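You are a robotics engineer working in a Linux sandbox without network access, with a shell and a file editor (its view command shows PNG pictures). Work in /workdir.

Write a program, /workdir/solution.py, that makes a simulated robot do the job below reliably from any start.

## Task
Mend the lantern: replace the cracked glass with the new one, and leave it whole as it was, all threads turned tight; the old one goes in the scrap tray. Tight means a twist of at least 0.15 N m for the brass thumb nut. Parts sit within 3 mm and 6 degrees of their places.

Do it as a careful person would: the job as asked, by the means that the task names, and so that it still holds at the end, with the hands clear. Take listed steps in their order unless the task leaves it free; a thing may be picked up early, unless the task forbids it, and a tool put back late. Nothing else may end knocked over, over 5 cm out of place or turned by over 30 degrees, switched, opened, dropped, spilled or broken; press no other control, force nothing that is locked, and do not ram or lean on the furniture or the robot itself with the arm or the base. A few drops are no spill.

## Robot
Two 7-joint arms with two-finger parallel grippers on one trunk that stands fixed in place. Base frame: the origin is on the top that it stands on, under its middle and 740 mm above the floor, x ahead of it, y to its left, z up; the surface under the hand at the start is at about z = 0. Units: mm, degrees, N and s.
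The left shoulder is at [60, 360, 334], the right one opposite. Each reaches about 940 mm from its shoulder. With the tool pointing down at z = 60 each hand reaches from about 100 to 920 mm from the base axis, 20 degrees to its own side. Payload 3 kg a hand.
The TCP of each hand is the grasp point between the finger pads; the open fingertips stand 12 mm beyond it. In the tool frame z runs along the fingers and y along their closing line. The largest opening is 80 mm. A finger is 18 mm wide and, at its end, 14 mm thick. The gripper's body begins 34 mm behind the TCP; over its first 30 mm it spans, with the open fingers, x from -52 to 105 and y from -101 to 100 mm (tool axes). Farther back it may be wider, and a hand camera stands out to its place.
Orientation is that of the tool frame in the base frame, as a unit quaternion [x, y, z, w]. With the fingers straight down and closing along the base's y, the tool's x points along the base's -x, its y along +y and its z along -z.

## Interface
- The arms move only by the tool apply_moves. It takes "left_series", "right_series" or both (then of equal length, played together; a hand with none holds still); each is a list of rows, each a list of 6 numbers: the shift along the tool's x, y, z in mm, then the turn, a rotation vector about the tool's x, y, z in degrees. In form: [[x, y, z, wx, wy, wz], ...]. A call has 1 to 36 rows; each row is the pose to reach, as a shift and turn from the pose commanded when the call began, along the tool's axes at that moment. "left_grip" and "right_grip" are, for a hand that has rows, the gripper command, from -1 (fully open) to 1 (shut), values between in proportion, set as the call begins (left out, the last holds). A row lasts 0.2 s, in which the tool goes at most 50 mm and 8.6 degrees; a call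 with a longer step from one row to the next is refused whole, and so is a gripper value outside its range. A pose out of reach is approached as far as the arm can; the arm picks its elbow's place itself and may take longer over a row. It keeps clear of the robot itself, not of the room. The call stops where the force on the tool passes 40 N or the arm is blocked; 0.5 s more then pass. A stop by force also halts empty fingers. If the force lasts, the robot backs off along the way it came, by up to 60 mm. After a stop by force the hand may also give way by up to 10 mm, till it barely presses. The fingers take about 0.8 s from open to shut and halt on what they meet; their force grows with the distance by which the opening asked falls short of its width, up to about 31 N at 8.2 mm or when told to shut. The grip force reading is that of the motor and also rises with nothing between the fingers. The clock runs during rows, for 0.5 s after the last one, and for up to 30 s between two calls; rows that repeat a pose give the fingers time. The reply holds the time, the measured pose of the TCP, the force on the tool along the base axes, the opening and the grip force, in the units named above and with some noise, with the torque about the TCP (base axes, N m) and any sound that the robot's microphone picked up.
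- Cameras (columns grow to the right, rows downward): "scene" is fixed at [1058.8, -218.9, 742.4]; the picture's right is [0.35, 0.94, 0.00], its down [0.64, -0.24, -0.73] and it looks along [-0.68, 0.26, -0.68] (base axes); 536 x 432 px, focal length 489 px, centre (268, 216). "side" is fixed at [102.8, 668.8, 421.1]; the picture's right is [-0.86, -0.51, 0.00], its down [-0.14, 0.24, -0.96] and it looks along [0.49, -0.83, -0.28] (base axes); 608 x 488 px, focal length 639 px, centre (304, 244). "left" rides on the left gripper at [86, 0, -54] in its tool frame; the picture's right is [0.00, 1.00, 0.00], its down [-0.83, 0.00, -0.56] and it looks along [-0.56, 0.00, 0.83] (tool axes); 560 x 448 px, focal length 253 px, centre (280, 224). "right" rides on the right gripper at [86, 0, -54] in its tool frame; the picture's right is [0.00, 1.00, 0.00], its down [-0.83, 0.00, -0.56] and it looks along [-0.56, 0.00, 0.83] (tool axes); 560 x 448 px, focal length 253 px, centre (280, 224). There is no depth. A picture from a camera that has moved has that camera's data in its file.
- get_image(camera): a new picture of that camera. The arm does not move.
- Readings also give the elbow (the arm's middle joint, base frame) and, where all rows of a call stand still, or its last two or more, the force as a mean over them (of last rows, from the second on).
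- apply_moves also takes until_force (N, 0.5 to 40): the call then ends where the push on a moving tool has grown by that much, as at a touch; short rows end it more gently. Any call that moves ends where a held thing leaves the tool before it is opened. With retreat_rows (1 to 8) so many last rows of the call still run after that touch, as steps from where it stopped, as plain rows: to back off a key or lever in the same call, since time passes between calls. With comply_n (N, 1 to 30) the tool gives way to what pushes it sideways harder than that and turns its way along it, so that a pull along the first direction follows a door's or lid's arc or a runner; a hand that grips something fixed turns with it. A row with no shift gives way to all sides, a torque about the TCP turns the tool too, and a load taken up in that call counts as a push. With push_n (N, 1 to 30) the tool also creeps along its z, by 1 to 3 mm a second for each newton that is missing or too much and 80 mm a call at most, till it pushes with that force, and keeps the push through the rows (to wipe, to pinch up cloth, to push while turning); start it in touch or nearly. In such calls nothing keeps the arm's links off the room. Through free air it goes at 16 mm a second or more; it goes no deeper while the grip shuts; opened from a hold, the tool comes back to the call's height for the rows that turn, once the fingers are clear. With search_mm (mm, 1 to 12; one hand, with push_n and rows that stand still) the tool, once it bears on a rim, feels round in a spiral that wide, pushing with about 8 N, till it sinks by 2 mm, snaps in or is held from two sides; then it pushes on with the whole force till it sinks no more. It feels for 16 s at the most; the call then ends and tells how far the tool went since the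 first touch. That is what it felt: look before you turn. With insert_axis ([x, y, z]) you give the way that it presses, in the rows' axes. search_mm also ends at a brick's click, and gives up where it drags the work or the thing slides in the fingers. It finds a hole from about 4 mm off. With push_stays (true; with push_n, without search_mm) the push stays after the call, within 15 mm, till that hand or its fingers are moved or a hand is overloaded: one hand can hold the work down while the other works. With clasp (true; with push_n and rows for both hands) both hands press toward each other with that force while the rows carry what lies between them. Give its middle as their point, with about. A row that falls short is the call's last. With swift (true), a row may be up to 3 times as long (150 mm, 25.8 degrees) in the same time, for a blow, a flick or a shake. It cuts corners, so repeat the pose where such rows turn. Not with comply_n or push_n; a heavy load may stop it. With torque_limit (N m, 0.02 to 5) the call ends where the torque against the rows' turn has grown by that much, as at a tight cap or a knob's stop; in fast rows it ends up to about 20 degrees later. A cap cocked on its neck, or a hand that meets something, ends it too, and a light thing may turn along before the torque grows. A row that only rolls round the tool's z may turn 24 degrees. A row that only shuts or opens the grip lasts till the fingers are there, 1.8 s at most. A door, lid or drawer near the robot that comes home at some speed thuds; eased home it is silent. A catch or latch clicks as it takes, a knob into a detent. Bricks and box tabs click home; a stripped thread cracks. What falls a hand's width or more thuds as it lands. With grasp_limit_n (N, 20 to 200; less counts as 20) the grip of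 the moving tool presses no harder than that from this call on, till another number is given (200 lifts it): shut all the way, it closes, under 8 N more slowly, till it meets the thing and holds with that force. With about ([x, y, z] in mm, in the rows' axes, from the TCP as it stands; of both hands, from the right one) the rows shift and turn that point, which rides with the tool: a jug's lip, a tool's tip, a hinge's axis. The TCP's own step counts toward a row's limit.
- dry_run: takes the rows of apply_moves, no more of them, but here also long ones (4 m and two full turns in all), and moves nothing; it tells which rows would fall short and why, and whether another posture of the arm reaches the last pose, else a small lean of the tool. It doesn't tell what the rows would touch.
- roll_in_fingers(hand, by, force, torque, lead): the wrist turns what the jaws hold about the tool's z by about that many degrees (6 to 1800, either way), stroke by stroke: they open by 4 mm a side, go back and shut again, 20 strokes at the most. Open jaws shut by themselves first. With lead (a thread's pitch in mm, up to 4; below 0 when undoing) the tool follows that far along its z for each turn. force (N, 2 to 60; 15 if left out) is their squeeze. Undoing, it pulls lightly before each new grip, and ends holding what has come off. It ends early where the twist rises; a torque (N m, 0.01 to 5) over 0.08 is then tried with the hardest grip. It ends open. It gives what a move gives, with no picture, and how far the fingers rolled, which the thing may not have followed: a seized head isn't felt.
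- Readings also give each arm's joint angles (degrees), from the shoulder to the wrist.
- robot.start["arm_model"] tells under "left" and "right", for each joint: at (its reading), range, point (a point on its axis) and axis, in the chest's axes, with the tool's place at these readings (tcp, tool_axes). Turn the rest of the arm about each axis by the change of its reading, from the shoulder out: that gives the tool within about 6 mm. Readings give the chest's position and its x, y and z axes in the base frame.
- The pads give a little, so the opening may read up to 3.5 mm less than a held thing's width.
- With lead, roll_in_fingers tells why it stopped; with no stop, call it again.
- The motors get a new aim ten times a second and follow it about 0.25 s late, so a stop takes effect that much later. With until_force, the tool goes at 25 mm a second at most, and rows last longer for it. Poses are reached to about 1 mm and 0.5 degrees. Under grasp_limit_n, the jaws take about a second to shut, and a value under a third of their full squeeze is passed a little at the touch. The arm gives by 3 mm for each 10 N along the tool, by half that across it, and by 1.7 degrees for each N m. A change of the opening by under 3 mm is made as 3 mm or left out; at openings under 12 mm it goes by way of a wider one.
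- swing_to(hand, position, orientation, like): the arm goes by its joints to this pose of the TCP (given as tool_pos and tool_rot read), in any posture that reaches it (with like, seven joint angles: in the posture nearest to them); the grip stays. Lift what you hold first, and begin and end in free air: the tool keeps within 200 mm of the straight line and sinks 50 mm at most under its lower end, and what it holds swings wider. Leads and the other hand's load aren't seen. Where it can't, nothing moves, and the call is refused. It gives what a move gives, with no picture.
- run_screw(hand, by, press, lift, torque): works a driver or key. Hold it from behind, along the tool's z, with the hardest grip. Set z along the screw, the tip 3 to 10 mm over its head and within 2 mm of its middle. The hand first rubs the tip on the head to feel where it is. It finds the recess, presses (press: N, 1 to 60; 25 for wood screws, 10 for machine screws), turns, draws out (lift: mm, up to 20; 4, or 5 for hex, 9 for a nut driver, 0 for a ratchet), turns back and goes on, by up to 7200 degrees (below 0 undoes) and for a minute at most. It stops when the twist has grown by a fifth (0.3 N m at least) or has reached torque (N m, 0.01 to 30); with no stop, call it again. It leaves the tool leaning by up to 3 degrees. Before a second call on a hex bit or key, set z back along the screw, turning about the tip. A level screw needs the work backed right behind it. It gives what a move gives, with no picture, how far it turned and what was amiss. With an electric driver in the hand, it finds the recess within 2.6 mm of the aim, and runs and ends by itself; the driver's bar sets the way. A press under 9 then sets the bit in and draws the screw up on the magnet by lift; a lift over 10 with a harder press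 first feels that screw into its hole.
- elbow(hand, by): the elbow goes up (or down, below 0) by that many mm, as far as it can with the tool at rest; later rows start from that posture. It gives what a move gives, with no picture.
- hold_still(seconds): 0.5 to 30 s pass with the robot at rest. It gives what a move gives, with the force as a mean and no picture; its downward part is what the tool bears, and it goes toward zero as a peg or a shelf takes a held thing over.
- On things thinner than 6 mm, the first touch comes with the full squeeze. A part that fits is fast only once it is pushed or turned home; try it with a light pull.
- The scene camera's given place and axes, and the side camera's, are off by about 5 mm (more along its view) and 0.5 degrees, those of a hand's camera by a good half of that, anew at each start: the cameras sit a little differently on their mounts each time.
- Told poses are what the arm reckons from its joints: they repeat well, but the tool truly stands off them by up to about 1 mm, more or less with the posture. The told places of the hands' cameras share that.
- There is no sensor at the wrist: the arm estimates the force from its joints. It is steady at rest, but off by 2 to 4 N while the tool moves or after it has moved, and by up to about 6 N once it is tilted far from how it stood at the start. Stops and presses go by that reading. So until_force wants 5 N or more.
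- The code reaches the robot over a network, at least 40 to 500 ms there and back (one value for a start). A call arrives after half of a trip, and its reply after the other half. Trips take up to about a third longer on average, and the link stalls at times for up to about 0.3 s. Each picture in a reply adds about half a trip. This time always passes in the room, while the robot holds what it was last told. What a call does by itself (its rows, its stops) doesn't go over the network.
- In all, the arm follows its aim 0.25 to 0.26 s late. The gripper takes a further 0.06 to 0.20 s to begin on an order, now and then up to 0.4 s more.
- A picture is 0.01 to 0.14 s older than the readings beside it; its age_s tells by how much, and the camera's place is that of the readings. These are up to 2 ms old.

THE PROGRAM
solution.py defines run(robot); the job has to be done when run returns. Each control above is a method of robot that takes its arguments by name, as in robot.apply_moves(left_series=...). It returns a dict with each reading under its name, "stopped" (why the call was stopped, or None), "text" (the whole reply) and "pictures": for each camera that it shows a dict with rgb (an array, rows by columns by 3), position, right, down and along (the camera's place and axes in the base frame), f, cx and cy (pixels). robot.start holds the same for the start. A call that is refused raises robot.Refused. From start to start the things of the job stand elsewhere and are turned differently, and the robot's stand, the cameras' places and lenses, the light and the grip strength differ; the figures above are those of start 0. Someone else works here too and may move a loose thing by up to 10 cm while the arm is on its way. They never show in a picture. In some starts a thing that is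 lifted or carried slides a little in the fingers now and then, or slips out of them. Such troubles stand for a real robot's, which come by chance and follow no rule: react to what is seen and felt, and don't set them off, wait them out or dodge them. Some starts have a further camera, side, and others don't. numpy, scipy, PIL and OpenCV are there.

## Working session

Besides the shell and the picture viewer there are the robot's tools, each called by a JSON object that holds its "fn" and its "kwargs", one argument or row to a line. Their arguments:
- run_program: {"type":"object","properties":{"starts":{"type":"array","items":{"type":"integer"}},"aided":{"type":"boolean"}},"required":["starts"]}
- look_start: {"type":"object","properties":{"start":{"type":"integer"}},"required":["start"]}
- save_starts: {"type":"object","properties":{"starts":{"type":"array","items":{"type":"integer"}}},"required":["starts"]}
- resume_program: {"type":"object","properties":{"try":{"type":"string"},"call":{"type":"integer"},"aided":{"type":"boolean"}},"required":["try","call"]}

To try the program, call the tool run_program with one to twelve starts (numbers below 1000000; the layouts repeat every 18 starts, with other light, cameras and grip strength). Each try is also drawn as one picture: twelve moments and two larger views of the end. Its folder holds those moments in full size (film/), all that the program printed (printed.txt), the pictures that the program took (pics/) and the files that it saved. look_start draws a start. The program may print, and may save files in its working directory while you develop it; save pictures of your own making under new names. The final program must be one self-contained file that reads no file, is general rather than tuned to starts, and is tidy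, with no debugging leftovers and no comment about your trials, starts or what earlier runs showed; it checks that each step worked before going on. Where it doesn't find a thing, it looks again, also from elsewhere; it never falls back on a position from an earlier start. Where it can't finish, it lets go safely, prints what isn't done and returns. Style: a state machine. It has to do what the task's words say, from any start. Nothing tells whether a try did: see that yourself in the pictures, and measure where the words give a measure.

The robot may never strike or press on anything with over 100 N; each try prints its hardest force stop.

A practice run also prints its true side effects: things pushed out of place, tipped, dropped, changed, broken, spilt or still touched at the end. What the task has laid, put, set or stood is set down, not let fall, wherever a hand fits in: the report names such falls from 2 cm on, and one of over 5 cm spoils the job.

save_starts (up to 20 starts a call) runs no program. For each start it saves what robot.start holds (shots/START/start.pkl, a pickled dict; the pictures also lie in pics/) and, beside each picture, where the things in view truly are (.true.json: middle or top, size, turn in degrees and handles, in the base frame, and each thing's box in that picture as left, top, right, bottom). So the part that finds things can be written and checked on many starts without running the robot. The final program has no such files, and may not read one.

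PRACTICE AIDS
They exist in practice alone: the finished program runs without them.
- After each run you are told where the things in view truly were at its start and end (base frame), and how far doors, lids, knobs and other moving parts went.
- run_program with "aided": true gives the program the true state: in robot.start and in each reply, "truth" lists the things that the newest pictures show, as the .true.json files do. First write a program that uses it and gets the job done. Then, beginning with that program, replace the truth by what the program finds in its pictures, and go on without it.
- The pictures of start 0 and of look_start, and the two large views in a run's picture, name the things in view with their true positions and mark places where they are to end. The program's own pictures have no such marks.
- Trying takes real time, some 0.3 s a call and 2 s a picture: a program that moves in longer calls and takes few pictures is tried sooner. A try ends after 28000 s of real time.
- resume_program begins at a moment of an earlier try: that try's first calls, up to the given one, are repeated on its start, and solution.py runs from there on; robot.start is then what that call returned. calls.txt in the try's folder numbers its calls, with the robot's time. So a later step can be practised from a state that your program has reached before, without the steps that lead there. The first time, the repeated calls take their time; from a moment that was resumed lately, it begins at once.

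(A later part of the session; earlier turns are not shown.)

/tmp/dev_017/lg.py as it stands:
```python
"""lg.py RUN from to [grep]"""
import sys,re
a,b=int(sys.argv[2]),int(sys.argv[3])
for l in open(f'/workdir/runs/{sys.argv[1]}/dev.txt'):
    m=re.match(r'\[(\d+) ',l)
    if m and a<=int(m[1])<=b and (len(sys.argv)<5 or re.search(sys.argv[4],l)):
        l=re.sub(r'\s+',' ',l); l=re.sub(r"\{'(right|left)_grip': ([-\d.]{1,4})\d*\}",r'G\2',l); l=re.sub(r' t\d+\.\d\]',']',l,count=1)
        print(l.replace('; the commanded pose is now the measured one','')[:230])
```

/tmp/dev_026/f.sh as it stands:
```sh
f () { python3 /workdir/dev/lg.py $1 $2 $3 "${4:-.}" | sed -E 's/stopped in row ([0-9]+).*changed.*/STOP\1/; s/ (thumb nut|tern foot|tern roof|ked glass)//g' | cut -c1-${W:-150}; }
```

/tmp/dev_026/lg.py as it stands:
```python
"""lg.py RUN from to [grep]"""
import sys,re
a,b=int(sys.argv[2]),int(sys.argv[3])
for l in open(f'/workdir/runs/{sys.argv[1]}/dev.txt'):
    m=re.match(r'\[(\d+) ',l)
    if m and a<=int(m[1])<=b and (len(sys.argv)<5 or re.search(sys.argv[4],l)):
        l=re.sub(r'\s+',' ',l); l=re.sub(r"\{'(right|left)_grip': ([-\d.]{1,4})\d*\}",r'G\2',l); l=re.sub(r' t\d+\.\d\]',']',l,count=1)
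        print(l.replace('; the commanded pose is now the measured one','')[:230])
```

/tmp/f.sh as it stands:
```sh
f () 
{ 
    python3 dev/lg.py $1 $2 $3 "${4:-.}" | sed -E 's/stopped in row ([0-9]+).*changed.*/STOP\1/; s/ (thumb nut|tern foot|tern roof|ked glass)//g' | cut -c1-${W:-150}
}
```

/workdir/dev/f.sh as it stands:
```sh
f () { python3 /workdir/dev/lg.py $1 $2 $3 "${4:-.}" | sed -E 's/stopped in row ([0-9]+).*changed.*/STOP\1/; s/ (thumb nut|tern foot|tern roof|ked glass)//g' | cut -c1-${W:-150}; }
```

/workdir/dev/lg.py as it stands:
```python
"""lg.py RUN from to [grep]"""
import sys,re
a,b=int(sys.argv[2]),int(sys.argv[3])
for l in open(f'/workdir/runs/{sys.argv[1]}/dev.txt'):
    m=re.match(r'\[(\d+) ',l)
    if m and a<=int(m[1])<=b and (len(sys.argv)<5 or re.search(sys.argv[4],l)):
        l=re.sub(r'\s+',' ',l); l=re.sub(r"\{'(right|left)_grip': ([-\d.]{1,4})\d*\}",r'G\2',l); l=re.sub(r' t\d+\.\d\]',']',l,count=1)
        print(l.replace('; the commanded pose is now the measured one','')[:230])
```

```bash
cd /workdir; . dev/f.sh; W=165 f 028_start144 560 660 "fit NUT|PRINT" | uniq -w 26 | head -24; W=165 f 028_start144 1060 1087 "fit NUT|PRINT|guesses"; ls runs/028_start144
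```

```text
[565] PRINT noted roof LANTERN [390. -33.8 129.4] tilt 0 axis -41 [390.0, -34.0, 161.0] y-46.0 t0 
[569] fit NUT [104] [412.3 118.1 0. ] y0.0 t0.0 d[-1.9 0.6 0. ] s0.25 BAD [353.0, 184.0, 6.0] y107.0 t0 | [407.0, 119.0, 6.0] y107.0 t180 
[569] fit NUT [104] [407.5 119.5 0. ] y0.0 t0.0 d[0.9 1.3 0. ] s0.81 ok [353.0, 184.0, 6.0] y107.0 t0 | [407.0, 119.0, 6.0] y107.0 t180 
[572] fit NUT [105] [407.7 119.4 0. ] y0.0 t0.0 d[ 0.2 -0.1 0. ] s0.62 BAD [353.0, 184.0, 6.0] y107.0 t0 | [407.0, 119.0, 6.0] y107.0 t180 
[577] fit NUT [106] [407.5 119.3 0. ] y0.0 t0.0 d[-0.2 -0.2 0. ] s0.31 BAD [353.0, 184.0, 6.0] y107.0 t0 | [407.0, 119.0, 6.0] y107.0 t180 
[577] fit NUT [106] [338.5 175.7 0. ] y0.0 t0.0 d[-2.5 -1.6 0. ] s0.47 BAD [353.0, 184.0, 6.0] y107.0 t0 | [407.0, 119.0, 6.0] y107.0 t180 
[577] fit NUT [106] [367.5 180.4 0. ] y0.0 t0.0 d[ 1.8 -2. 0. ] s0.06 BAD [353.0, 184.0, 6.0] y107.0 t0 | [407.0, 119.0, 6.0] y107.0 t180 
[577] PRINT PICK_UP: the nut does not stand where it should 
[598] fit NUT [110, 111, 112] [407.3 119.4 -0.2] y0.0 t0.0 d[ 0.1 -0.1 -2. ] s0.58 BAD [353.0, 184.0, 6.0] y107.0 t0 | [407.0, 119.0, 6.0] y107.0 t180 
[598] PRINT noted nut ASTRAY [407.8 119.6 8.8] tilt 14 axis -20 [353.0, 184.0, 6.0] y107.0 t0 | [407.0, 119.0, 6.0] y107.0 t180 
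[611] fit NUT [113] [406. 120.6 21. ] y-139.3 t17.5 d[0.1 0.2 1.6] s0.38 BAD [353.0, 184.0, 6.0] y107.0 t0 | [407.0, 119.0, 22.0] y108.0 t180 
[611] fit NUT [113] [405.1 120.5 16.3] y-139.3 t12.1 d[-0.6 0.2 -2. ] s0.51 BAD [353.0, 184.0, 6.0] y107.0 t0 | [407.0, 119.0, 22.0] y108.0 t180 
[615] fit NUT [114] [ 472.9 -225.8 26.2] y43.0 t9.1 d[ 0.3 -0.2 -0.1] s0.46 BAD [353.0, 184.0, 6.0] y107.0 t0 | [472.0, -224.0, 27.0] y-70.0 t169 
[615] fit NUT [114] [ 468.1 -230.3 29. ] y48.8 t22.3 d[0.6 0.2 0.9] s0.56 BAD [353.0, 184.0, 6.0] y107.0 t0 | [472.0, -224.0, 27.0] y-70.0 t169 
[619] fit NUT [115] [ 472.8 -225. 7.2] y43.0 t11.7 d[-0.2 0.2 -0.4] s0.12 BAD [353.0, 184.0, 6.0] y107.0 t0 | [473.0, -224.0, 8.0] y-70.0 t170 
[619] fit NUT [115] [ 470.3 -227.1 5.3] y45.5 t15.2 d[-0.4 0. -1. ] s0.54 BAD [353.0, 184.0, 6.0] y107.0 t0 | [473.0, -224.0, 8.0] y-70.0 t170 
[623] fit NUT [116] [ 472. -223. 0.] y43.0 t0.0 d[-1. 2.2 0. ] s0.25 BAD [353.0, 184.0, 6.0] y107.0 t0 | [472.0, -224.0, 6.0] y-71.0 t180 
[623] PRINT PUT_ASIDE: the nut does not stand where it should 
[643] fit NUT [120, 121, 122] [ 471.9 -223. -0.1] y0.0 t0.0 d[ 1.4 -0.1 -1.1] s0.58 BAD [353.0, 184.0, 6.0] y107.0 t0 | [472.0, -224.0, 6.0] y-71.0 t180 
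[643] PRINT noted nut ASTRAY [ 471.8 -223. 6.9] tilt 4 axis -7 [353.0, 184.0, 6.0] y107.0 t0 | [472.0, -224.0, 6.0] y-71.0 t180 
[653] PRINT PICK_UP: the fingers missed the nut 
[1063] guesses nut [217, 218, 219] ['[ 484.8 -200.3 8.5] t12 s1.00'] [353.0, 184.0, 6.0] y107.0 t0 | [485.0, -202.0, 6.0] y-105.0 t180 
[1063] guesses nut [217, 218, 219] ['[ 484.9 -200.7 6. ] t0 s1.00'] [353.0, 184.0, 6.0] y107.0 t0 | [485.0, -202.0, 6.0] y-105.0 t180 
[1063] fit NUT [217, 218, 219] [ 484.9 -201. -0.1] y0.0 t0.0 d[ 1.8 1. -2.6] s0.75 ok [353.0, 184.0, 6.0] y107.0 t0 | [485.0, -202.0, 6.0] y-105.0 t180 
[1063] fit NUT [217, 218, 219] [ 484.9 -201. -0.1] y0.0 t0.0 d[ 0.1 -0.7 -2.6] s0.75 ok [353.0, 184.0, 6.0] y107.0 t0 | [485.0, -202.0, 6.0] y-105.0 t180 
[1063] fit NUT [217, 218, 219] [ 484.9 -201. -0.1] y0.0 t0.0 d[-0. -0.3 -0.1] s0.75 ok [353.0, 184.0, 6.0] y107.0 t0 | [485.0, -202.0, 6.0] y-105.0 t180 
[1063] PRINT noted nut TABLE [ 484.9 -201. 6. ] tilt 0 axis 0 [353.0, 184.0, 6.0] y107.0 t0 | [485.0, -202.0, 6.0] y-105.0 t180 
[1066] fit NUT [220] [ 484.9 -201.3 0. ] y0.0 t0.0 d[ 0.1 -0.3 0. ] s0.44 BAD [353.0, 184.0, 6.0] y107.0 t0 | [485.0, -202.0, 6.0] y-105.0 t180 
[1066] guesses nut [220] ['[ 485.6 -201.4 6. ] t0 s1.00'] [353.0, 184.0, 6.0] y107.0 t0 | [485.0, -202.0, 6.0] y-105.0 t180 
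[1066] fit NUT [220] [ 484.9 -201.3 0. ] y0.0 t0.0 d[-0.7 0.1 0. ] s0.44 BAD [353.0, 184.0, 6.0] y107.0 t0 | [485.0, -202.0, 6.0] y-105.0 t180 
[1066] PRINT PICK_UP: the nut does not stand where it should 
[1077] guesses nut [221, 222, 223] ['[ 483.4 -197.3 12.7] t34 s0.62'] [353.0, 184.0, 6.0] y107.0 t0 | [485.0, -202.0, 6.0] y-105.0 t180 
[1086] guesses nut [224, 225, 226] ['[ 484.7 -200.7 9.4] t5 s1.00'] [353.0, 184.0, 6.0] y107.0 t0 | [485.0, -202.0, 6.0] y-105.0 t180 
[1086] guesses nut [224, 225, 226] ['[ 485.3 -201. 6. ] t0 s1.00'] [353.0, 184.0, 6.0] y107.0 t0 | [485.0, -202.0, 6.0] y-105.0 t180 
[1086] fit NUT [224, 225, 226] [ 484.9 -201. -0.3] y0.0 t0.0 d[ 1.5 -3.7 -7. ] s0.69 ok [353.0, 184.0, 6.0] y107.0 t0 | [485.0, -202.0, 6.0] y-105.0 t180 
[1086] fit NUT [224, 225, 226] [ 484.9 -201. -0.3] y0.0 t0.0 d[ 0.2 -0.3 -3.8] s0.69 ok [353.0, 184.0, 6.0] y107.0 t0 | [485.0, -202.0, 6.0] y-105.0 t180 
[1086] fit NUT [224, 225, 226] [ 484.9 -201. -0.3] y0.0 t0.0 d[-0.4 0.1 -0.3] s0.69 ok [353.0, 184.0, 6.0] y107.0 t0 | [485.0, -202.0, 6.0] y-105.0 t180 
[1086] PRINT noted nut TABLE [ 484.9 -201. 6. ] tilt 0 axis 0 [353.0, 184.0, 6.0] y107.0 t0 | [485.0, -202.0, 6.0] y-105.0 t180 
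[1087] PRINT Not done: the nut is not tight; the nut is not tight. 
calls.txt
dev.txt
film
film.png
pics
printed.txt
snaps.pkl
solution.py
views.pkl
```

```bash
cd /workdir; ls; ls dev; wc -l dev/p*.py; ls runs 2>/dev/null | tail
```

```text
dev
pics
runs
shots
solution.py
start0
v
ba.py
build.py
cov.py
cov2.py
e1.py
e10.py
e2.py
e3.py
e4.py
e5.py
e6.py
e7.py
e8.py
e9.py
e9lib.py
ed.py
f.sh
geo.py
lg.py
lint.py
mont.py
mp.py
nuthist.py
p0_head.py
p1_view.py
p2_find.py
p3_arm.py
p4_place.py
p5_job.py
p9_dev.py
sh.py
sn.py
t1.py
t2.py
t3.py
t4.py
vw.py
x1.py
x2.py
x3.py
x4.py
xlib.py
   128 dev/p0_head.py
   304 dev/p1_view.py
   241 dev/p2_find.py
   303 dev/p3_arm.py
   415 dev/p4_place.py
   598 dev/p5_job.py
   123 dev/p9_dev.py
  2112 total
028_start142
028_start143
028_start144
028_start145
028_start146
028_start147
028_start151
028_start169
028_start187
028_start205
```

```bash
cd /workdir; cat dev/p0_head.py dev/p5_job.py
```

```text
"""Mend the lantern: nuts off, roof off, old glass to the tray, new glass in, roof on, nuts tight.

Lengths are in mm and angles in degrees, in the base frame unless said otherwise.  The "yaw" of a
hand that points down is the direction in which its camera looks.
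"""
import copy
import re
from collections import Counter, namedtuple
from enum import Enum

import cv2
import numpy as np
from scipy import ndimage
from scipy.spatial.transform import Rotation

# The parts.  A part's own frame has its origin in the middle of its underside.
FOOT_R, FOOT_EDGE, FOOT_H = 70.8, 10.0, 18.0
SEAT_R, SEAT_TOP, CANDLE_R, CANDLE_TOP = 33.0, 26.0, 18.0, 76.0
ROD_OFFSET, ROD_R, COLLAR_R, COLLAR_TOP, THREAD_TOP, ROD_TOP = 55.0, 3.0, 7.8, 128.0, 137.0, 142.0
ROOF_R, ROOF_T, ROOF_HOLE_R, CHIMNEY_R, CHIMNEY_TOP, ROOF_H = 70.8, 3.0, 4.1, 14.0, 47.0, 65.0
NUT_R, NUT_H, NUT_HOLE_R = 12.6, 12.0, 3.1
NUT_SEAT = COLLAR_TOP + ROOF_T
GLASS_R, GLASS_BORE_R, GLASS_H, GLASS_BANDS = 28.0, 24.3, 110.0, ((15.0, 20.0), (91.4, 96.4))
TRAY_SIZE, TRAY_FLOOR, TRAY_H = (150.0, 130.0), 4.0, 35.0
LEAFLET_SIZE, RIB_OFFSET, RIB_BACK = (420.0, 148.0, 265.0), 126.0, 33.0
MAST = ((0.0, 0.0, 20.0), (-140.0, 0.0, 750.0), 45.0)

UP = np.array([0.0, 0.0, 1.0])


# ---------------------------------------------------------------------------------- geometry

def wrap(angle):
    return (angle + 180.0) % 360.0 - 180.0


def heading(angle):
    """Level unit vector(s) at the given angle(s)."""
    a = np.radians(angle)
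    return np.stack([np.cos(a), np.sin(a), np.zeros_like(a)], -1)


def bearing(vector):
    return np.degrees(np.arctan2(vector[..., 1], vector[..., 0]))


def length(vector):
    return np.linalg.norm(vector, axis=-1)


def unit(vector):
    return vector / np.maximum(length(vector), 1e-9)[..., None]


def dot(first, second):
    return (first * second).sum(-1, keepdims=True)


def at_height(point, z):
    return np.array([point[0], point[1], z], float)


def turn(rotation_vector):
    return Rotation.from_rotvec(rotation_vector, degrees=True).as_matrix()


def ring(radius, z, count, centre=(0.0, 0.0)):
    return at_height(centre, z) + radius * heading(np.arange(count) * 360.0 / count)


def grid(centre, reach, step):
    """Points of a level square grid about a centre."""
    ticks = np.arange(-reach, reach + step / 2, step)
    x, y = np.meshgrid(ticks + centre[0], ticks + centre[1], indexing="ij")
    return np.stack([x.ravel(), y.ravel(), np.zeros(x.size)], -1)


class Pose:
    """A place and an orientation."""

    def __init__(self, place, axes=None):
        self.place = np.array(place, float)
        self.axes = np.eye(3) if axes is None else np.array(axes, float)

    @staticmethod
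    def upright(place, yaw=0.0):
        return Pose(place, turn(yaw * UP))

    @staticmethod
    def tipped(place, axis):
        """The pose whose z is tipped over onto an axis."""
        return Pose(place, turn(np.degrees(np.arccos(np.clip(axis[2], -1, 1))) * unit(np.cross(UP, axis))))

    @staticmethod
    def downward(place, yaw, lean=0.0):
        """The pose of a hand that points down.  A lean over 0 raises its camera."""
        return Pose(place, turn(yaw * UP) @ np.diag([-1.0, 1.0, -1.0]) @ turn((0, lean, 0)))

    def __call__(self, points):
        return np.asarray(points) @ self.axes.T + self.place

    def __mul__(self, other):
        return Pose(self(other.place), self.axes @ other.axes)

    def inverse(self):
        return Pose(-self.place @ self.axes, self.axes.T)

    def shifted(self, by):
        return Pose(self.place + by, self.axes)

    def raised(self, by):
        return self.shifted(by * UP)

    def backed(self, by):
        return self.shifted(-by * self.axes[:, 2])

    def turned(self, rotation_vector):
        """Turned about its own axes."""
        return Pose(self.place, self.axes @ turn(rotation_vector))

    @property
    def yaw(self):
        return float(bearing(self.axes[:, 1]) - 90.0)

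    @property
    def tilt(self):
        return float(np.degrees(np.arccos(np.clip(self.axes[2, 2], -1, 1))))



# ---------------------------------------------------------------------------------- the job

class State(Enum):
    """The states of the job; each value names the method that does the state's work."""
    SURVEY = "survey"
    LOOK_AGAIN = "look_again"
    SEARCH = "search"
    UNSCREW = "unscrew"
    PICK_UP = "pick_up"
    PUT_ASIDE = "put_aside"
    SCRAP = "scrap"
    SEAT_GLASS = "seat_glass"
    SEAT_ROOF = "seat_roof"
    SET_NUT = "set_nut"
    TIGHTEN = "tighten"
    INSPECT = "inspect"
    DONE = "done"


class Job(Workplace):
    """The state machine.  Each state checks its own work; the next follows from where the parts are."""
    MAX_TROUBLES, MAX_VISITS = {State.SEARCH: 3, State.INSPECT: 3}, 20
    STROKE, STROKE_OPENING, SEATING_TWIST, TIGHT_TWIST, LAST_TURN = 35, 32.0, 0.25, 0.2, 10.0
    STROKE_HEIGHT = 151.5  # any lower, and the back of the hand rubs on the chimney's ring
    LEANS = ((0, 0), (-12, 0), (-22, 0), (20, 0), (35, 0), (-32, 0),  # of the hand, and how far off the part's middle it grips
             (0, 4.5), (-12, 4.5), (-22, 4.5), (12, -4.5), (24, -4.5), (38, -4.5))

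    def __init__(self, robot):
        super().__init__(robot)
        self.surveyed = self.in_doubt = self.inspected = False
        self.troubles, self.visits = Counter(), Counter()

    def next_state(self):
        """The state that is due, and the part that it works on."""
        if not self.surveyed:
            return State.SURVEY, None
        due = self.part_due()
        for arm in self.arms:
            part = arm.load
            if part and self.in_doubt:
                return State.PUT_ASIDE, part
            if part is self.old and arm.serves(self.tray.place) and part.held.tilt > 150:
                return State.SCRAP, part
            if part and part is due and self.goes_in(part) and arm is self.main and not part.askew:
                return {self.new: State.SEAT_GLASS, self.roof: State.SEAT_ROOF}.get(part, State.SET_NUT), part
            if part:
                return State.PUT_ASIDE, part
        if self.in_doubt:
            return State.LOOK_AGAIN, None
        for where, state in ((Where.LOST, State.SEARCH), (Where.ASTRAY, State.PICK_UP)):
            for part in self.parts:
                if part.where is where:
                    return state, part
        if due is None:
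            return (State.DONE if self.inspected else State.INSPECT), None
        if due in self.nuts and due.where is Where.LANTERN:
            return (State.TIGHTEN if self.goes_in(due) else State.UNSCREW), due
        return State.PICK_UP, due

    def goes_in(self, part):
        """Whether a part's way is into the lantern, and not out of it."""
        return part is self.new or (part is not self.old and self.new.where is Where.LANTERN)

    def parts_left(self):
        """The parts that are not yet where they belong."""
        return ([self.old] * (self.old.where is not Where.TRAY)
                + [part for part in (self.new, self.roof) if part.where is not Where.LANTERN]
                + [nut for nut in self.nuts if not nut.tight])

    def part_due(self):
        in_the_way = [part for part in self.nuts + [self.roof] if part.where is Where.LANTERN and not self.goes_in(part)]
        return next(iter(in_the_way + self.parts_left()), None)

    def run(self):
        step = self.next_state()
        while step[0] is not State.DONE:
            if self.troubles[step] >= self.MAX_TROUBLES.get(step[0], 7) or self.visits[step] >= self.MAX_VISITS:
                return self.give_up()
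            self.visits[step] += 1
            try:
                getattr(self, step[0].value)(step[1])
            except Trouble as trouble:
                print(f"{step[0].name}: {trouble}")
                self.troubles[step] += 1
                self.in_doubt = self.in_doubt or isinstance(trouble, OutOfSight)
                self.recover()
            step = self.next_state()
        print("The lantern is mended, and the cracked glass is in the tray.")

    def holder(self, part):
        return next(arm for arm in self.arms if arm.load is part)

    # ------------------------------------------------------------------ looking the job over

    def survey(self, _):
        fixed = [self.view(name) for name in self.fixed]
        pose, score = find_lantern(fixed + [self.view(arm.side) for arm in self.arms])
        centre = pose.place if score > 0.35 else WORK_CENTRE
        self.main = self.arms_for(centre)[0]
        arm, other = self.main, self.other(self.main)
        other.aside = 50 * other.outward
        self.park(other, other.parkings(centre)[-1])
        views = self.overview(arm, centre)
        pose, score = find_lantern(views) if views else (None, 0.0)
        if score < 0.35:
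            raise Trouble("the lantern is not in sight")
        for one_camera in [views] + [[view] for view in fixed]:
            learn_wood(one_camera, pose.place)
        self.lantern = Pose.upright(pose.place, find_rod_line(views, pose.place))
        self.table = TableMap(views + fixed, pose.place, [arm.shoulder, other.shoulder])
        leaflet, score = find_leaflet(views + fixed, pose, self.table)
        self.leaflet = leaflet if score > 0.2 else None
        self.lantern = self.calibrate(arm, self.lantern_shape(), self.lantern, STANDING_TURNED, 240.0, views)
        if not self.lantern:
            raise Trouble("the lantern could not be measured")
        if not self.find_tray(views + fixed, pose.place, 450.0):
            raise Trouble("the tray is not in sight")
        self.new.pose = self.find_standing(self.new, views, pose.place, 450.0)
        self.new.where = Where.TABLE if self.new.pose else Where.LOST
        self.look_for_room(arm)
        self.surveyed = True

    def look_for_room(self, arm):
        """While little bare table is known, looks at the stretch in the arm's range of which least has been seen."""
        for _ in range(2):
            if len(self.free_spots(self.roof, [arm], self.blocks())) < 12:
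                places = [arm.out_at(450.0, direction, 0.0) for direction in np.arange(-60.0, 61.0, 15.0)]
                patches = [grid(place, 120.0, 20.0) for place in places]
                unseen = [np.sum((self.table.edge_distance(patch) > 0) & ~self.table.bare(patch)
                                 & (lift_needed(level_discs(patch, 0.0), self.blocks(), 0.0) < 0)) for patch in patches]
                self.table.add(self.overview(arm, places[int(np.argmax(unseen))]))

    def look_again(self, _):
        """Looks for the lantern and the tray from higher up, and from another side each time."""
        visit = self.visits[State.LOOK_AGAIN, None]
        views = self.overview(self.main, self.lantern.place + 50 * (visit > 1) * heading(130.0 * visit))
        if not views or not self.refit_lantern(views, 250.0):
            raise Trouble("the lantern is not in sight")
        if self.old.where is not Where.TRAY and not self.find_tray(views + [self.view("scene")], self.tray.place, 250.0):
            raise Trouble("the tray is not in sight")
        self.in_doubt = False

    def search(self, part):
        """Looks for a part in its seat and where it was last, and then farther round."""
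        last = part.pose.place if part.pose else self.lantern.place
        if length((last - self.lantern(part.seat))[:2]) < 40 and part.pose:
            pose = self.examine(self.main, part, self.seat_of(part))
            if pose:
                return self.note(part, pose)
        ruled_out = []
        round_about = last + 260 * heading(np.arange(0.0, 360.0, 72.0) + 25 * self.troubles[State.SEARCH, part])
        for place in [last] + list(round_about[self.table.edge_distance(round_about) > 0]):
            for guess, _ in self.guesses(part, self.overview(self.arms_for(place)[0], place), place, 280.0, False, ruled_out):
                pose = self.examine(self.arms_for(guess.place)[0], part, guess)
                if pose:
                    return self.note(part, pose)
                ruled_out.append(part.middle(guess))
        raise Trouble(f"the {part.name} is not in sight")

    # ------------------------------------------------------------------ picking up

    def between_rods(self, arm):
        """Yaws at which the fingers go down beside the glass and clear of the rods."""
        yaws = [self.lantern.yaw + end + swing for swing in (22, -22, 10, -10, 0) for end in (0, 180)]
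        return sorted(yaws, key=lambda yaw: abs(arm.roll(Pose.downward(self.lantern.place, yaw)) + 45) > 140)

    def grasps(self, arm, part):
        """Poses of the hand in which it can take a part, in groups: the best group first."""
        pose = self.pose_of(part)
        axis = pose.axes[:, 2]
        if pose.tilt > 100:
            slope = unit(UP - axis[2] * axis)
            return [[Pose(part.middle(pose) + (ROOF_R - 12) * unit(slope + aside * np.cross(axis, slope)),
                          np.c_[np.cross(slope, side * axis), side * axis, -slope])
                     for aside in (0.0, -0.4, 0.4) for side in (1, -1)]]

        def hand(end, yaw, lean):
            place = part.middle(end) + (part.grip - NUT_H / 2) * UP if part in self.nuts else end(part.grip * UP)
            return Pose.downward(place, yaw, lean)
        if pose.tilt > (40 if part in self.nuts else 8):
            ends = [pose] + [part.flipped(pose)] * (pose.tilt > 70 and part is not self.roof)
            return [[hand(end, bearing(end.axes[:, 2]) + 90 - 90 * side, side * portion * end.tilt)
                     for end in ends for side in (1, -1)]
                    for portion in ((0, 0.22, 0.4) if part in self.nuts else (0.5, 0.3, 0.7, 0.15, 0.9))]
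        if part is self.roof:
            best = sorted(pose.yaw + np.array([90.0, -90.0]), key=lambda yaw: abs(arm.roll(hand(pose, yaw, 0)) + 45))
        else:
            best = self.between_rods(arm) if part.where is Where.LANTERN else []
        others = [] if part.where is Where.LANTERN else self.yaws_at(arm, pose.place)
        return [[hand(pose, yaw, 0) for yaw in best]] + [[hand(pose, yaw, lean) * Pose((off, 0, 0)) for yaw in others]
                                                         for lean, off in self.LEANS]

    def go_for(self, arm, part):
        """Takes the open hand before a part; gives the pose at which it will grip, in the part's frame.

        After a trouble, other grasps come first.
        """
        blocks = self.blocks([part, "lantern"] if part.where is Where.LANTERN else [part])
        for opening, slim in ((part.opening, False), (part.width + 11, False), (part.width + 11, True)):
            choices = []
            for group in self.grasps(arm, part):
                tips = [lowered(pose, fingers(opening)) for pose in group]
                lifts = [np.clip(max(lift_needed(tip, blocks, 4.0), 2.5 - tip[:, 2].min()), 0, 5) for tip in tips]
                poses = [pose.raised(lift) for pose, lift in zip(group, lifts) if off_table(pose.raised(lift), opening)]
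< truncated lines 335-422 >
...np.radians(max(carried.tilt - 1.5, 0.0)))

    def lower(self, arm, z, slack=5.0):
        """Lowers the load till it bears on something, and gives how far over the height z that is."""
        gap = self.underside(arm) - z
        touched = gap > slack + 4 and arm.feel(slack + 3 - gap, 3.0, 7.0)
        if not touched and not arm.feel(z - slack - self.underside(arm), 1.2, 6.0):
            return -slack
        return self.underside(arm) - z

    def set_down(self, arm, place, where):
        """Stands the load at the place that it hangs over, lets go, and sees that it stands."""
        part = arm.load
        self.measure_load(arm, self.view(arm.side))
        arm.move(self.holding_at(arm, place, arm.aim.yaw).raised(max(self.underside(arm) - place[2], 15.0)))
        if not -7.0 < self.lower(arm, place[2], 7.0) < 4.0:
            self.measure_load(arm, self.view(arm.side))
            if self.lower(arm, place[2], 18.0) <= -18.0:
                raise Trouble(f"there is nothing to stand the {part.name} on")
        self.let_go(arm, where)
        self.measure(arm, part)

    def put_aside(self, part):
        """Stands the load on a free spot: one that the other arm can work at too, if that has to take it on."""
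        arm = self.holder(part)
        arms = self.arms if arm is not self.main or (part is self.old and not arm.serves(self.tray.place)) else [arm]
        blocks = self.blocks() + [post(self.tray.place, 55.0, TRAY_FLOOR + GLASS_H)]
        for_roof = self.free_spots(self.roof, arms, blocks)[:1] if self.roof.where is Where.LANTERN else []

        def clear(hand, poses):
            return [pose for pose in poses if hand.spans(pose) and hand.spans(pose.backed(80), 15.0) and lift_needed(
                np.r_[hand.discs(pose, part.opening), hand.discs(pose.backed(80), part.opening)], blocks, 20.0) < 0]
        choices = []
        spots = self.free_spots(part, arms, blocks + [post(spot, ROOF_R + 10, 5.0) for spot in for_roof])
        for place in spots[self.troubles[State.PUT_ASIDE, part]:]:
            facing = self.holding_at(arm, place, 0.0).shifted(-place)
            poses = [Pose.upright(place, yaw) * facing for yaw in self.yaws_at(arm, place)]
            if all(len(clear(hand, poses)) > 2 for hand in arms):
                choices += [[pose.raised(25.0), pose] for pose in clear(arm, poses)[:9:4]]
            if len(choices) > 20:
                break
        self.set_down(arm, at_height((self.go(arm, choices)[1] * part.held).place, 0), Where.TABLE)

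    def scrap(self, part):
        arm = self.holder(part)
        for _ in range(3):
            place = at_height(self.tray.place, TRAY_FLOOR)
            poses = [self.holding_at(arm, place, yaw) for yaw in self.yaws_at(arm, place)]
            self.go(arm, self.clear_choices(arm, poses, arm.WIDE, TRAY_H + 15, self.blocks()))
            if not self.find_tray([self.view(arm.side)], place, 130.0):
                raise OutOfSight("the tray is not where it was")
            if length(self.tray.place[:2] - place[:2]) < 15:
                return self.set_down(arm, at_height(self.tray.place, TRAY_FLOOR), Where.TRAY)
        raise Trouble("the tray does not stay put")

    # ------------------------------------------------------------------ fitting parts into the lantern

    def check_load(self, arm, view):
        self.measure_load(arm, view)
        if arm.load.askew:
            raise Trouble(f"the {arm.load.name} has slid in the fingers")

    def seat(self, arm, yaw, over, tolerance):
        """Lowers the load onto its seat from a height over it; where it catches on a rim, feels for the way in."""
        part = arm.load
        place = self.lantern(part.seat)
        arm.settle(self.holding_at(arm, place + over * UP, yaw))
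        if self.lower(arm, place[2]) > tolerance:
            arm.play([arm.aim] * 2, push_n=6.0, search_mm=3.5)
        self.measure_load(arm, self.view(arm.side))
        carried = arm.pose * part.held
        if abs(self.underside(arm) - place[2]) > tolerance or length(carried.place - place) > 5.0 or carried.tilt > 5.0:
            part.askew = True
            arm.feel(place[2] + over - self.underside(arm), 4.0, 12.0)
            raise Trouble(f"the {part.name} does not go into its place")
        self.let_go(arm, Where.LANTERN)

    def seat_glass(self, part):
        arm, over = self.main, CANDLE_TOP + 18 - FOOT_H
        poses = [self.holding_at(arm, self.lantern(part.seat), yaw) for yaw in self.between_rods(arm)]
        yaw = self.go(arm, [[pose.raised(over), pose] for pose in poses])[0].yaw
        view = self.view(arm.side)
        self.check_load(arm, view)
        if self.measure_lantern(view) > 6.0:
            raise Trouble("the lantern has moved")
        self.seat(arm, yaw, over, 3.0)

    def seat_roof(self, part):
        arm, over = self.main, ROD_TOP + 8 - COLLAR_TOP
        poses = [self.seat_of(part).turned(end * UP) * part.held.inverse() for end in (0, 180)]
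        pose = self.go(arm, [[pose.raised(over + 15), pose] for pose in poses])[0]
        end = 180.0 * (abs(wrap((pose * part.held).yaw - self.lantern.yaw)) > 90)
        collar = ROD_OFFSET * abs(heading(pose.yaw) @ heading(self.lantern.yaw))
        if self.try_go(arm, [[pose.shifted((ahead - collar) * heading(pose.yaw) + 10 * UP)] for ahead in (84, 72)]):
            if self.measure_lantern(self.view(arm.side)) > 6.0:
                raise Trouble("the lantern has moved")
            self.go(arm, [[pose]])
        self.check_load(arm, self.view(arm.side))
        self.seat(arm, (self.seat_of(part).turned(end * UP) * part.held.inverse()).yaw, over, 2.5)

    # ------------------------------------------------------------------ the nuts

    def over_rod(self, nut, yaw, rise=0.0):
        return Pose.downward(at_height(self.lantern(nut.seat), self.STROKE_HEIGHT + rise), yaw)

    def go_over_rod(self, nut, rise, opening=None):
        """Takes the hand over a nut's rod, and gives the least and greatest yaw that it can roll to there.

        The camera stays on the outside: so the hand's body passes beside the chimney's ring.
        """
        arm, middle = self.main, float(bearing(self.lantern.place - self.lantern(nut.seat)))
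        yaws = [yaw for yaw in middle + np.arange(-self.STROKE, self.STROKE + 1, 5) if arm.spans(self.over_rod(nut, yaw))]
        ranges = [(low, high) for low in yaws[::2] for high in yaws[::-2] if high - low >= 25]
        ranges.sort(key=lambda ends: ends[0] - ends[1])
        choices = [[self.over_rod(nut, *stop) for stop in ((low, rise), (low, 0), ((low + high) / 2, 0), (high, 0), (high, rise))]
                   for low, high in ranges]
        return ranges[choices.index(self.go(arm, choices, opening))]

    def roll_and_view(self, yaw):
        arm = self.main
        arm.play(arm.rolled(yaw) + arm.rolled(yaw)[-1:])
        return self.view(arm.side)

    def centre_on(self, nut, yaw):
        """Measures a nut on its rod while the open hand rolls to a yaw."""
        first = self.view(self.main.side)
        if abs(self.turn_about(nut, first)) > 8.0:
            raise Trouble("the lantern has turned")
        result = fit([first, self.roll_and_view(yaw)], NUT, self.pose_of(nut), UPRIGHT, 6.0)
        if not result.good:
            raise Trouble("the nut is not on its rod")
        nut.seat[2] = np.clip(result.pose.place[2], NUT_SEAT, THREAD_TOP)
        shift = at_height(result.pose.place - self.lantern(nut.seat), 0)
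        self.lantern = self.lantern.shifted(shift)
        if length(shift) > 5.0:
            raise Trouble("the lantern has moved")

    def reach_round(self, nut, tighten):
        """Brings the open fingers down round a nut; gives the yaws at which strokes begin and end."""
        arm = self.main
        low, high = self.go_over_rod(nut, 60.0, self.STROKE_OPENING + 6)
        if self.measure_lantern(self.view(arm.side)) > 5.0:
            low, high = self.go_over_rod(nut, 60.0)
        begin, end = (high, low) if tighten else (low, high)
        arm.settle(self.over_rod(nut, end, 25.0))
        self.centre_on(nut, begin)
        arm.settle(self.over_rod(nut, begin, 14.0))
        if arm.feel(-14.0, 3.0, 7.0):
            raise Trouble("the hand met something on its way down to the nut")
        return begin, end

    def pinch(self, nut, poses=()):
        """Shuts the fingers on a nut, and goes on through the poses."""
        arm = self.main
        arm.play([arm.aim] + list(poses), 0.0)
        if not nut.fits(arm.opening):
            raise Trouble("the fingers missed the nut")

    def roll_back(self, begin):
        arm = self.main
        arm.play([arm.aim] + arm.rolled(begin), self.STROKE_OPENING)

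    def regrip(self, nut, begin):
        """Opens, rolls back, and centres the hand on the nut again."""
        arm = self.main
        arm.grip(self.STROKE_OPENING)
        self.centre_on(nut, begin)
        arm.settle(self.over_rod(nut, begin))

    def comes_off(self):
        """Pulls lightly at the nut in the fingers: they rise only with a nut that is free."""
        arm, start = self.main, self.main.aim
        height = arm.pose.place[2]
        arm.move(start.raised(2.5))
        if arm.pose.place[2] - height > 1.4:
            return True
        arm.move(start)
        return False

    def loosen(self, nut, begin, end):
        """The first strokes, made slowly: quick ones would take the whole lantern along."""
        arm = self.main
        for _ in range(int(60 / abs(end - begin)) + 1):
            self.pinch(nut)
            arm.play(arm.rolled(end, 3.5))
            along = self.turn_about(nut, self.view(arm.side))
            if along > 8.0:
                arm.play(arm.rolled(end - along, 3.5))
                self.turn_about(nut, self.view(arm.side))
                raise Trouble("the lantern turns along with the nut")
            self.roll_back(begin)

    def unscrew(self, nut):
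        arm = self.main
        begin, end = self.reach_round(nut, tighten=False)
        self.loosen(nut, begin, end)
        for _ in range(16):
            self.pinch(nut, arm.rolled(end))
            for _ in range(int(270 / abs(end - begin))):
                self.roll_back(begin)
                self.pinch(nut, arm.rolled(end))
            grip = arm.pose
            if nut.seat[2] > THREAD_TOP - 2.0 and self.comes_off():
                return self.take(arm, nut, self.seat_of(nut).shifted(arm.pose.place - grip.place))
            self.regrip(nut, begin)
        raise Trouble("the nut does not come off")

    def set_nut(self, nut):
        arm = self.main
        nut.seat[2] = THREAD_TOP
        low, high = self.go_over_rod(nut, 60.0)
        if self.measure_lantern(self.view(arm.side)) > 5.0:
            low, high = self.go_over_rod(nut, 60.0)
        arm.settle(self.holding_at(arm, at_height(self.lantern(nut.seat), ROD_TOP + 20), low))
        views = [self.view(arm.side), self.roll_and_view(high)]
        self.check_load(arm, views[1])
        tip = fit(views, ROD_TIP, Pose.upright(at_height(self.lantern(nut.seat), 0)), STANDING, 4.0)
        if not tip.good:
            raise Trouble("the rod's tip is not to be seen")
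        self.lantern = self.lantern.shifted(at_height(tip.pose.place - self.lantern(nut.seat), 0))
        self.seat(arm, high, ROD_TOP + 3 - THREAD_TOP, 2.0)

    def screw_in(self, nut, end):
        """One stroke inward.  Where the twist rises, gives the nut a last turn, lets go, and tells the twist it bore.

        The hand backs off a little after a stop, which eases the nut: so the last turn is made without a limit.
        """
        arm = self.main
        self.pinch(nut)
        if not arm.play(arm.rolled(end, 8.0), torque_limit=self.SEATING_TWIST):
            return None
        if wrap(arm.aim.yaw - end) < self.LAST_TURN:
            return 0.0
        arm.play(arm.rolled(arm.aim.yaw - self.LAST_TURN, 2.5))
        twist = arm.reading("wrist_torque")[2]
        arm.grip(self.STROKE_OPENING)
        return twist - arm.reading("wrist_torque")[2]

    def tighten(self, nut):
        arm = self.main
        begin, end = self.reach_round(nut, tighten=True)
        for _ in range(int(1500 / abs(end - begin))):
            twist = self.screw_in(nut, end)
            for _ in range(int(270 / abs(end - begin)) if nut.seat[2] > NUT_SEAT + 1.5 else 0):
                if twist is None:
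                    self.roll_back(begin)
                    twist = self.screw_in(nut, end)
            firm = twist is not None and twist >= self.TIGHT_TWIST
            if not firm or nut.seat[2] >= NUT_SEAT + 1.0:
                self.regrip(nut, begin)
            if firm and nut.seat[2] < NUT_SEAT + 1.0:
                nut.seat[2], nut.tight = NUT_SEAT, True
                self.turn_about(nut, self.view(arm.side))
                arm.move(arm.aim.raised(70.0), 12.0)
                return
        raise Trouble("the nut does not get tight")

    # ------------------------------------------------------------------ ending

    def inspect(self, _):
        """Takes the hand up and away, and sees that the lantern is whole."""
        views = self.overview(self.main, self.lantern.place)
        if not views or not self.refit_lantern(views, 130.0):
            raise Trouble("the lantern does not look whole")
        self.inspected = True

    def recover(self):
        """Takes stock after a trouble, and lifts the hands out of it."""
        for part in self.parts:
            if part.where is Where.ASTRAY:
                part.lose(part.middle(part.pose))
        for arm in self.arms:
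            if arm.parked:
                continue
            try:
                arm.aim = arm.pose
                if not arm.load and arm.opening < 70:
                    arm.grip(arm.opening + 10)
                rise = float(np.clip(self.lift_for(arm, arm.aim), 10.0, 150.0))
                arm.feel_to(arm.aim.raised(rise) if arm.load else arm.aim.backed(rise), 5.0, 15.0)
            except Trouble as trouble:
                print(f"RECOVER: {trouble}")

    def give_up(self):
        """Sets down what the hands hold, on a free spot or else where they are, and tells what is not done."""
        for arm in self.arms:
            try:
                if arm.load:
                    self.put_aside(arm.load)
            except Trouble:
                self.recover()
            try:
                if arm.load:
                    self.lower(arm, 0.0)
                    self.let_go(arm, Where.ASTRAY)
                if not arm.parked:
                    arm.feel(100.0, 5.0, 15.0)
            except Trouble as trouble:
                print(f"GIVE UP: {trouble}")
        left = [f"the {part.name} is not {'tight' if part in self.nuts else 'in its place'}" for part in self.parts_left()]
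        print("Not done: " + ("; ".join(left) or "the last look at the lantern") + ".")


def run(robot):
    Job(robot).run()
```

```bash
cd /workdir; sed -n 195,300p dev/p5_job.py
```

```text
    def go_for(self, arm, part):
        """Takes the open hand before a part; gives the pose at which it will grip, in the part's frame.

        After a trouble, other grasps come first.
        """
        blocks = self.blocks([part, "lantern"] if part.where is Where.LANTERN else [part])
        for opening, slim in ((part.opening, False), (part.width + 11, False), (part.width + 11, True)):
            choices = []
            for group in self.grasps(arm, part):
                tips = [lowered(pose, fingers(opening)) for pose in group]
                lifts = [np.clip(max(lift_needed(tip, blocks, 4.0), 2.5 - tip[:, 2].min()), 0, 5) for tip in tips]
                poses = [pose.raised(lift) for pose, lift in zip(group, lifts) if off_table(pose.raised(lift), opening)]
                choices += self.clear_choices(arm, poses, opening, 75.0, blocks, slim)[:8]
                if len(choices) >= 8:
                    break
            if len(choices) > 2 * (opening == part.opening):
                break
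        first = 3 * self.troubles[State.PICK_UP, part] % max(len(choices), 1)
        return self.pose_of(part).inverse() * self.go(arm, choices[first:] + choices[:first], opening)[1]

    def pick_up(self, part):
        goal = self.tray if part is self.old else self.lantern
        arms = self.arms_for(self.pose_of(part).place, goal.place)
        change = self.troubles[State.PICK_UP, part] % 3 == 2 and arms[1].serves(self.pose_of(part).place)
        arm, standing = self.main if part.where is Where.LANTERN else arms[int(change)], part.where is not Where.ASTRAY
        if not arm.camera.calibrated and part.where is Where.TABLE:
            self.calibrate(arm, part.shape, part.pose, (2, 2, 0, 0, 0, 0), part.height + 110)
        for _ in range(3):
            grasp = self.go_for(arm, part)
            if not standing or self.measure(arm, part) < 6.0:
                break
        else:
            raise Trouble(f"the {part.name} does not stay put")
        pose = self.pose_of(part) * grasp
        arm.settle(pose.backed(length(arm.aim.place - pose.place)))
        if arm.feel_to(pose, 5.0, 7.0):
            arm.move(pose.backed(75.0), 10.0)
            raise Trouble(f"the hand met something on its way to the {part.name}")
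        if standing and self.measure(arm, part) > 4.0:
            raise Trouble(f"the {part.name} has moved")
        arm.settle(self.pose_of(part) * grasp)
        arm.grip(0.0)
        self.take(arm, part, self.pose_of(part))

    def out_from_under(self, arm, part):
        """The nearest pose back along the fingers at which nothing hangs over the hand."""
        poses, blocks = [arm.aim.backed(by) for by in range(0, 200, 10)], self.blocks([part])
        return next((pose for pose in poses if lift_needed(arm.discs(pose, arm.opening), blocks, 0.0) < 0), arm.aim)

    def take(self, arm, part, pose):
        """Lifts a part that lies between the shut fingers at a pose, till it is clear of what is round it."""
        tool, was = arm.pose, part.where
        part.span = ROOF_T if pose.tilt > 100 else part.width
        if not part.fits(arm.opening):
            raise Trouble(f"the fingers missed the {part.name}")
        if part is not self.roof:
            axis = max(pose.axes[:, 2], -pose.axes[:, 2], key=lambda way: way @ tool.axes @ (0.2, 0, -1))
            across = tool.axes[:, 1] - (tool.axes[:, 1] @ axis) * axis
            pose = Pose(part.middle(pose), np.c_[np.cross(unit(across), axis), unit(across), axis]).backed(part.height / 2)
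        out = self.out_from_under(arm, part) if was is not Where.LANTERN else arm.aim
        part.held, part.where, part.askew, arm.load = tool.inverse() * pose, Where.HAND, was is Where.ASTRAY, part
        rise = max(lift_needed(lowered(out * part.held, part.discs), self.blocks(), 0.0) + 11.0, 16.0)
        if arm.play(line(arm.aim, out, 5.0) + line(out, out.raised(rise), 5.0), until_force=12.0):
            arm.feel_to(tool, 3.0, 6.0)
            self.let_go(arm, was)
            raise Trouble(f"the {part.name} sticks")
        self.measure_load(arm, self.view(arm.side))

    # ------------------------------------------------------------------ setting down

    def let_go(self, arm, where):
        """Opens the hand and draws it clear of the part."""
        part, arm.load = arm.load, None
        pose, opening = arm.pose * part.held, min(part.opening, part.span + 20)
        part.pose = Pose.upright(at_height(pose.place, TRAY_FLOOR * (where is Where.TRAY)), pose.yaw)
        part.where, part.span = where, part.width
        arm.grip(opening)
        arm.move(arm.aim.backed(part.height - part.grip + 60), 12.0)

    @staticmethod
    def holding_at(arm, place, yaw):
        """The pose of a hand with the given yaw in which its load stands at a place.

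        The load is as nearly upright as the hand can hold it without touching the table.
        """
        part = arm.load
        righting = (180.0 - part.held.tilt) * unit(np.cross(part.held.axes[:, 2], -UP))
        for portion in np.linspace(1, 0, 31):
            pose = Pose.downward(np.zeros(3), yaw).turned(portion * righting)
            carried = pose * part.held
            pose = pose.shifted(place - at_height(carried.place, lowered(carried, part.discs)[:, 2].min()))
            if off_table(pose, part.span + 20):
                break
        return pose

    @staticmethod
    def underside(arm):
        """The height of the load's lowest point."""
        carried = arm.pose * arm.load.held
        return carried.place[2] - arm.load.radius * np.sin(np.radians(max(carried.tilt - 1.5, 0.0)))

    def lower(self, arm, z, slack=5.0):
        """Lowers the load till it bears on something, and gives how far over the height z that is."""
        gap = self.underside(arm) - z
        touched = gap > slack + 4 and arm.feel(slack + 3 - gap, 3.0, 7.0)
        if not touched and not arm.feel(z - slack - self.underside(arm), 1.2, 6.0):
```

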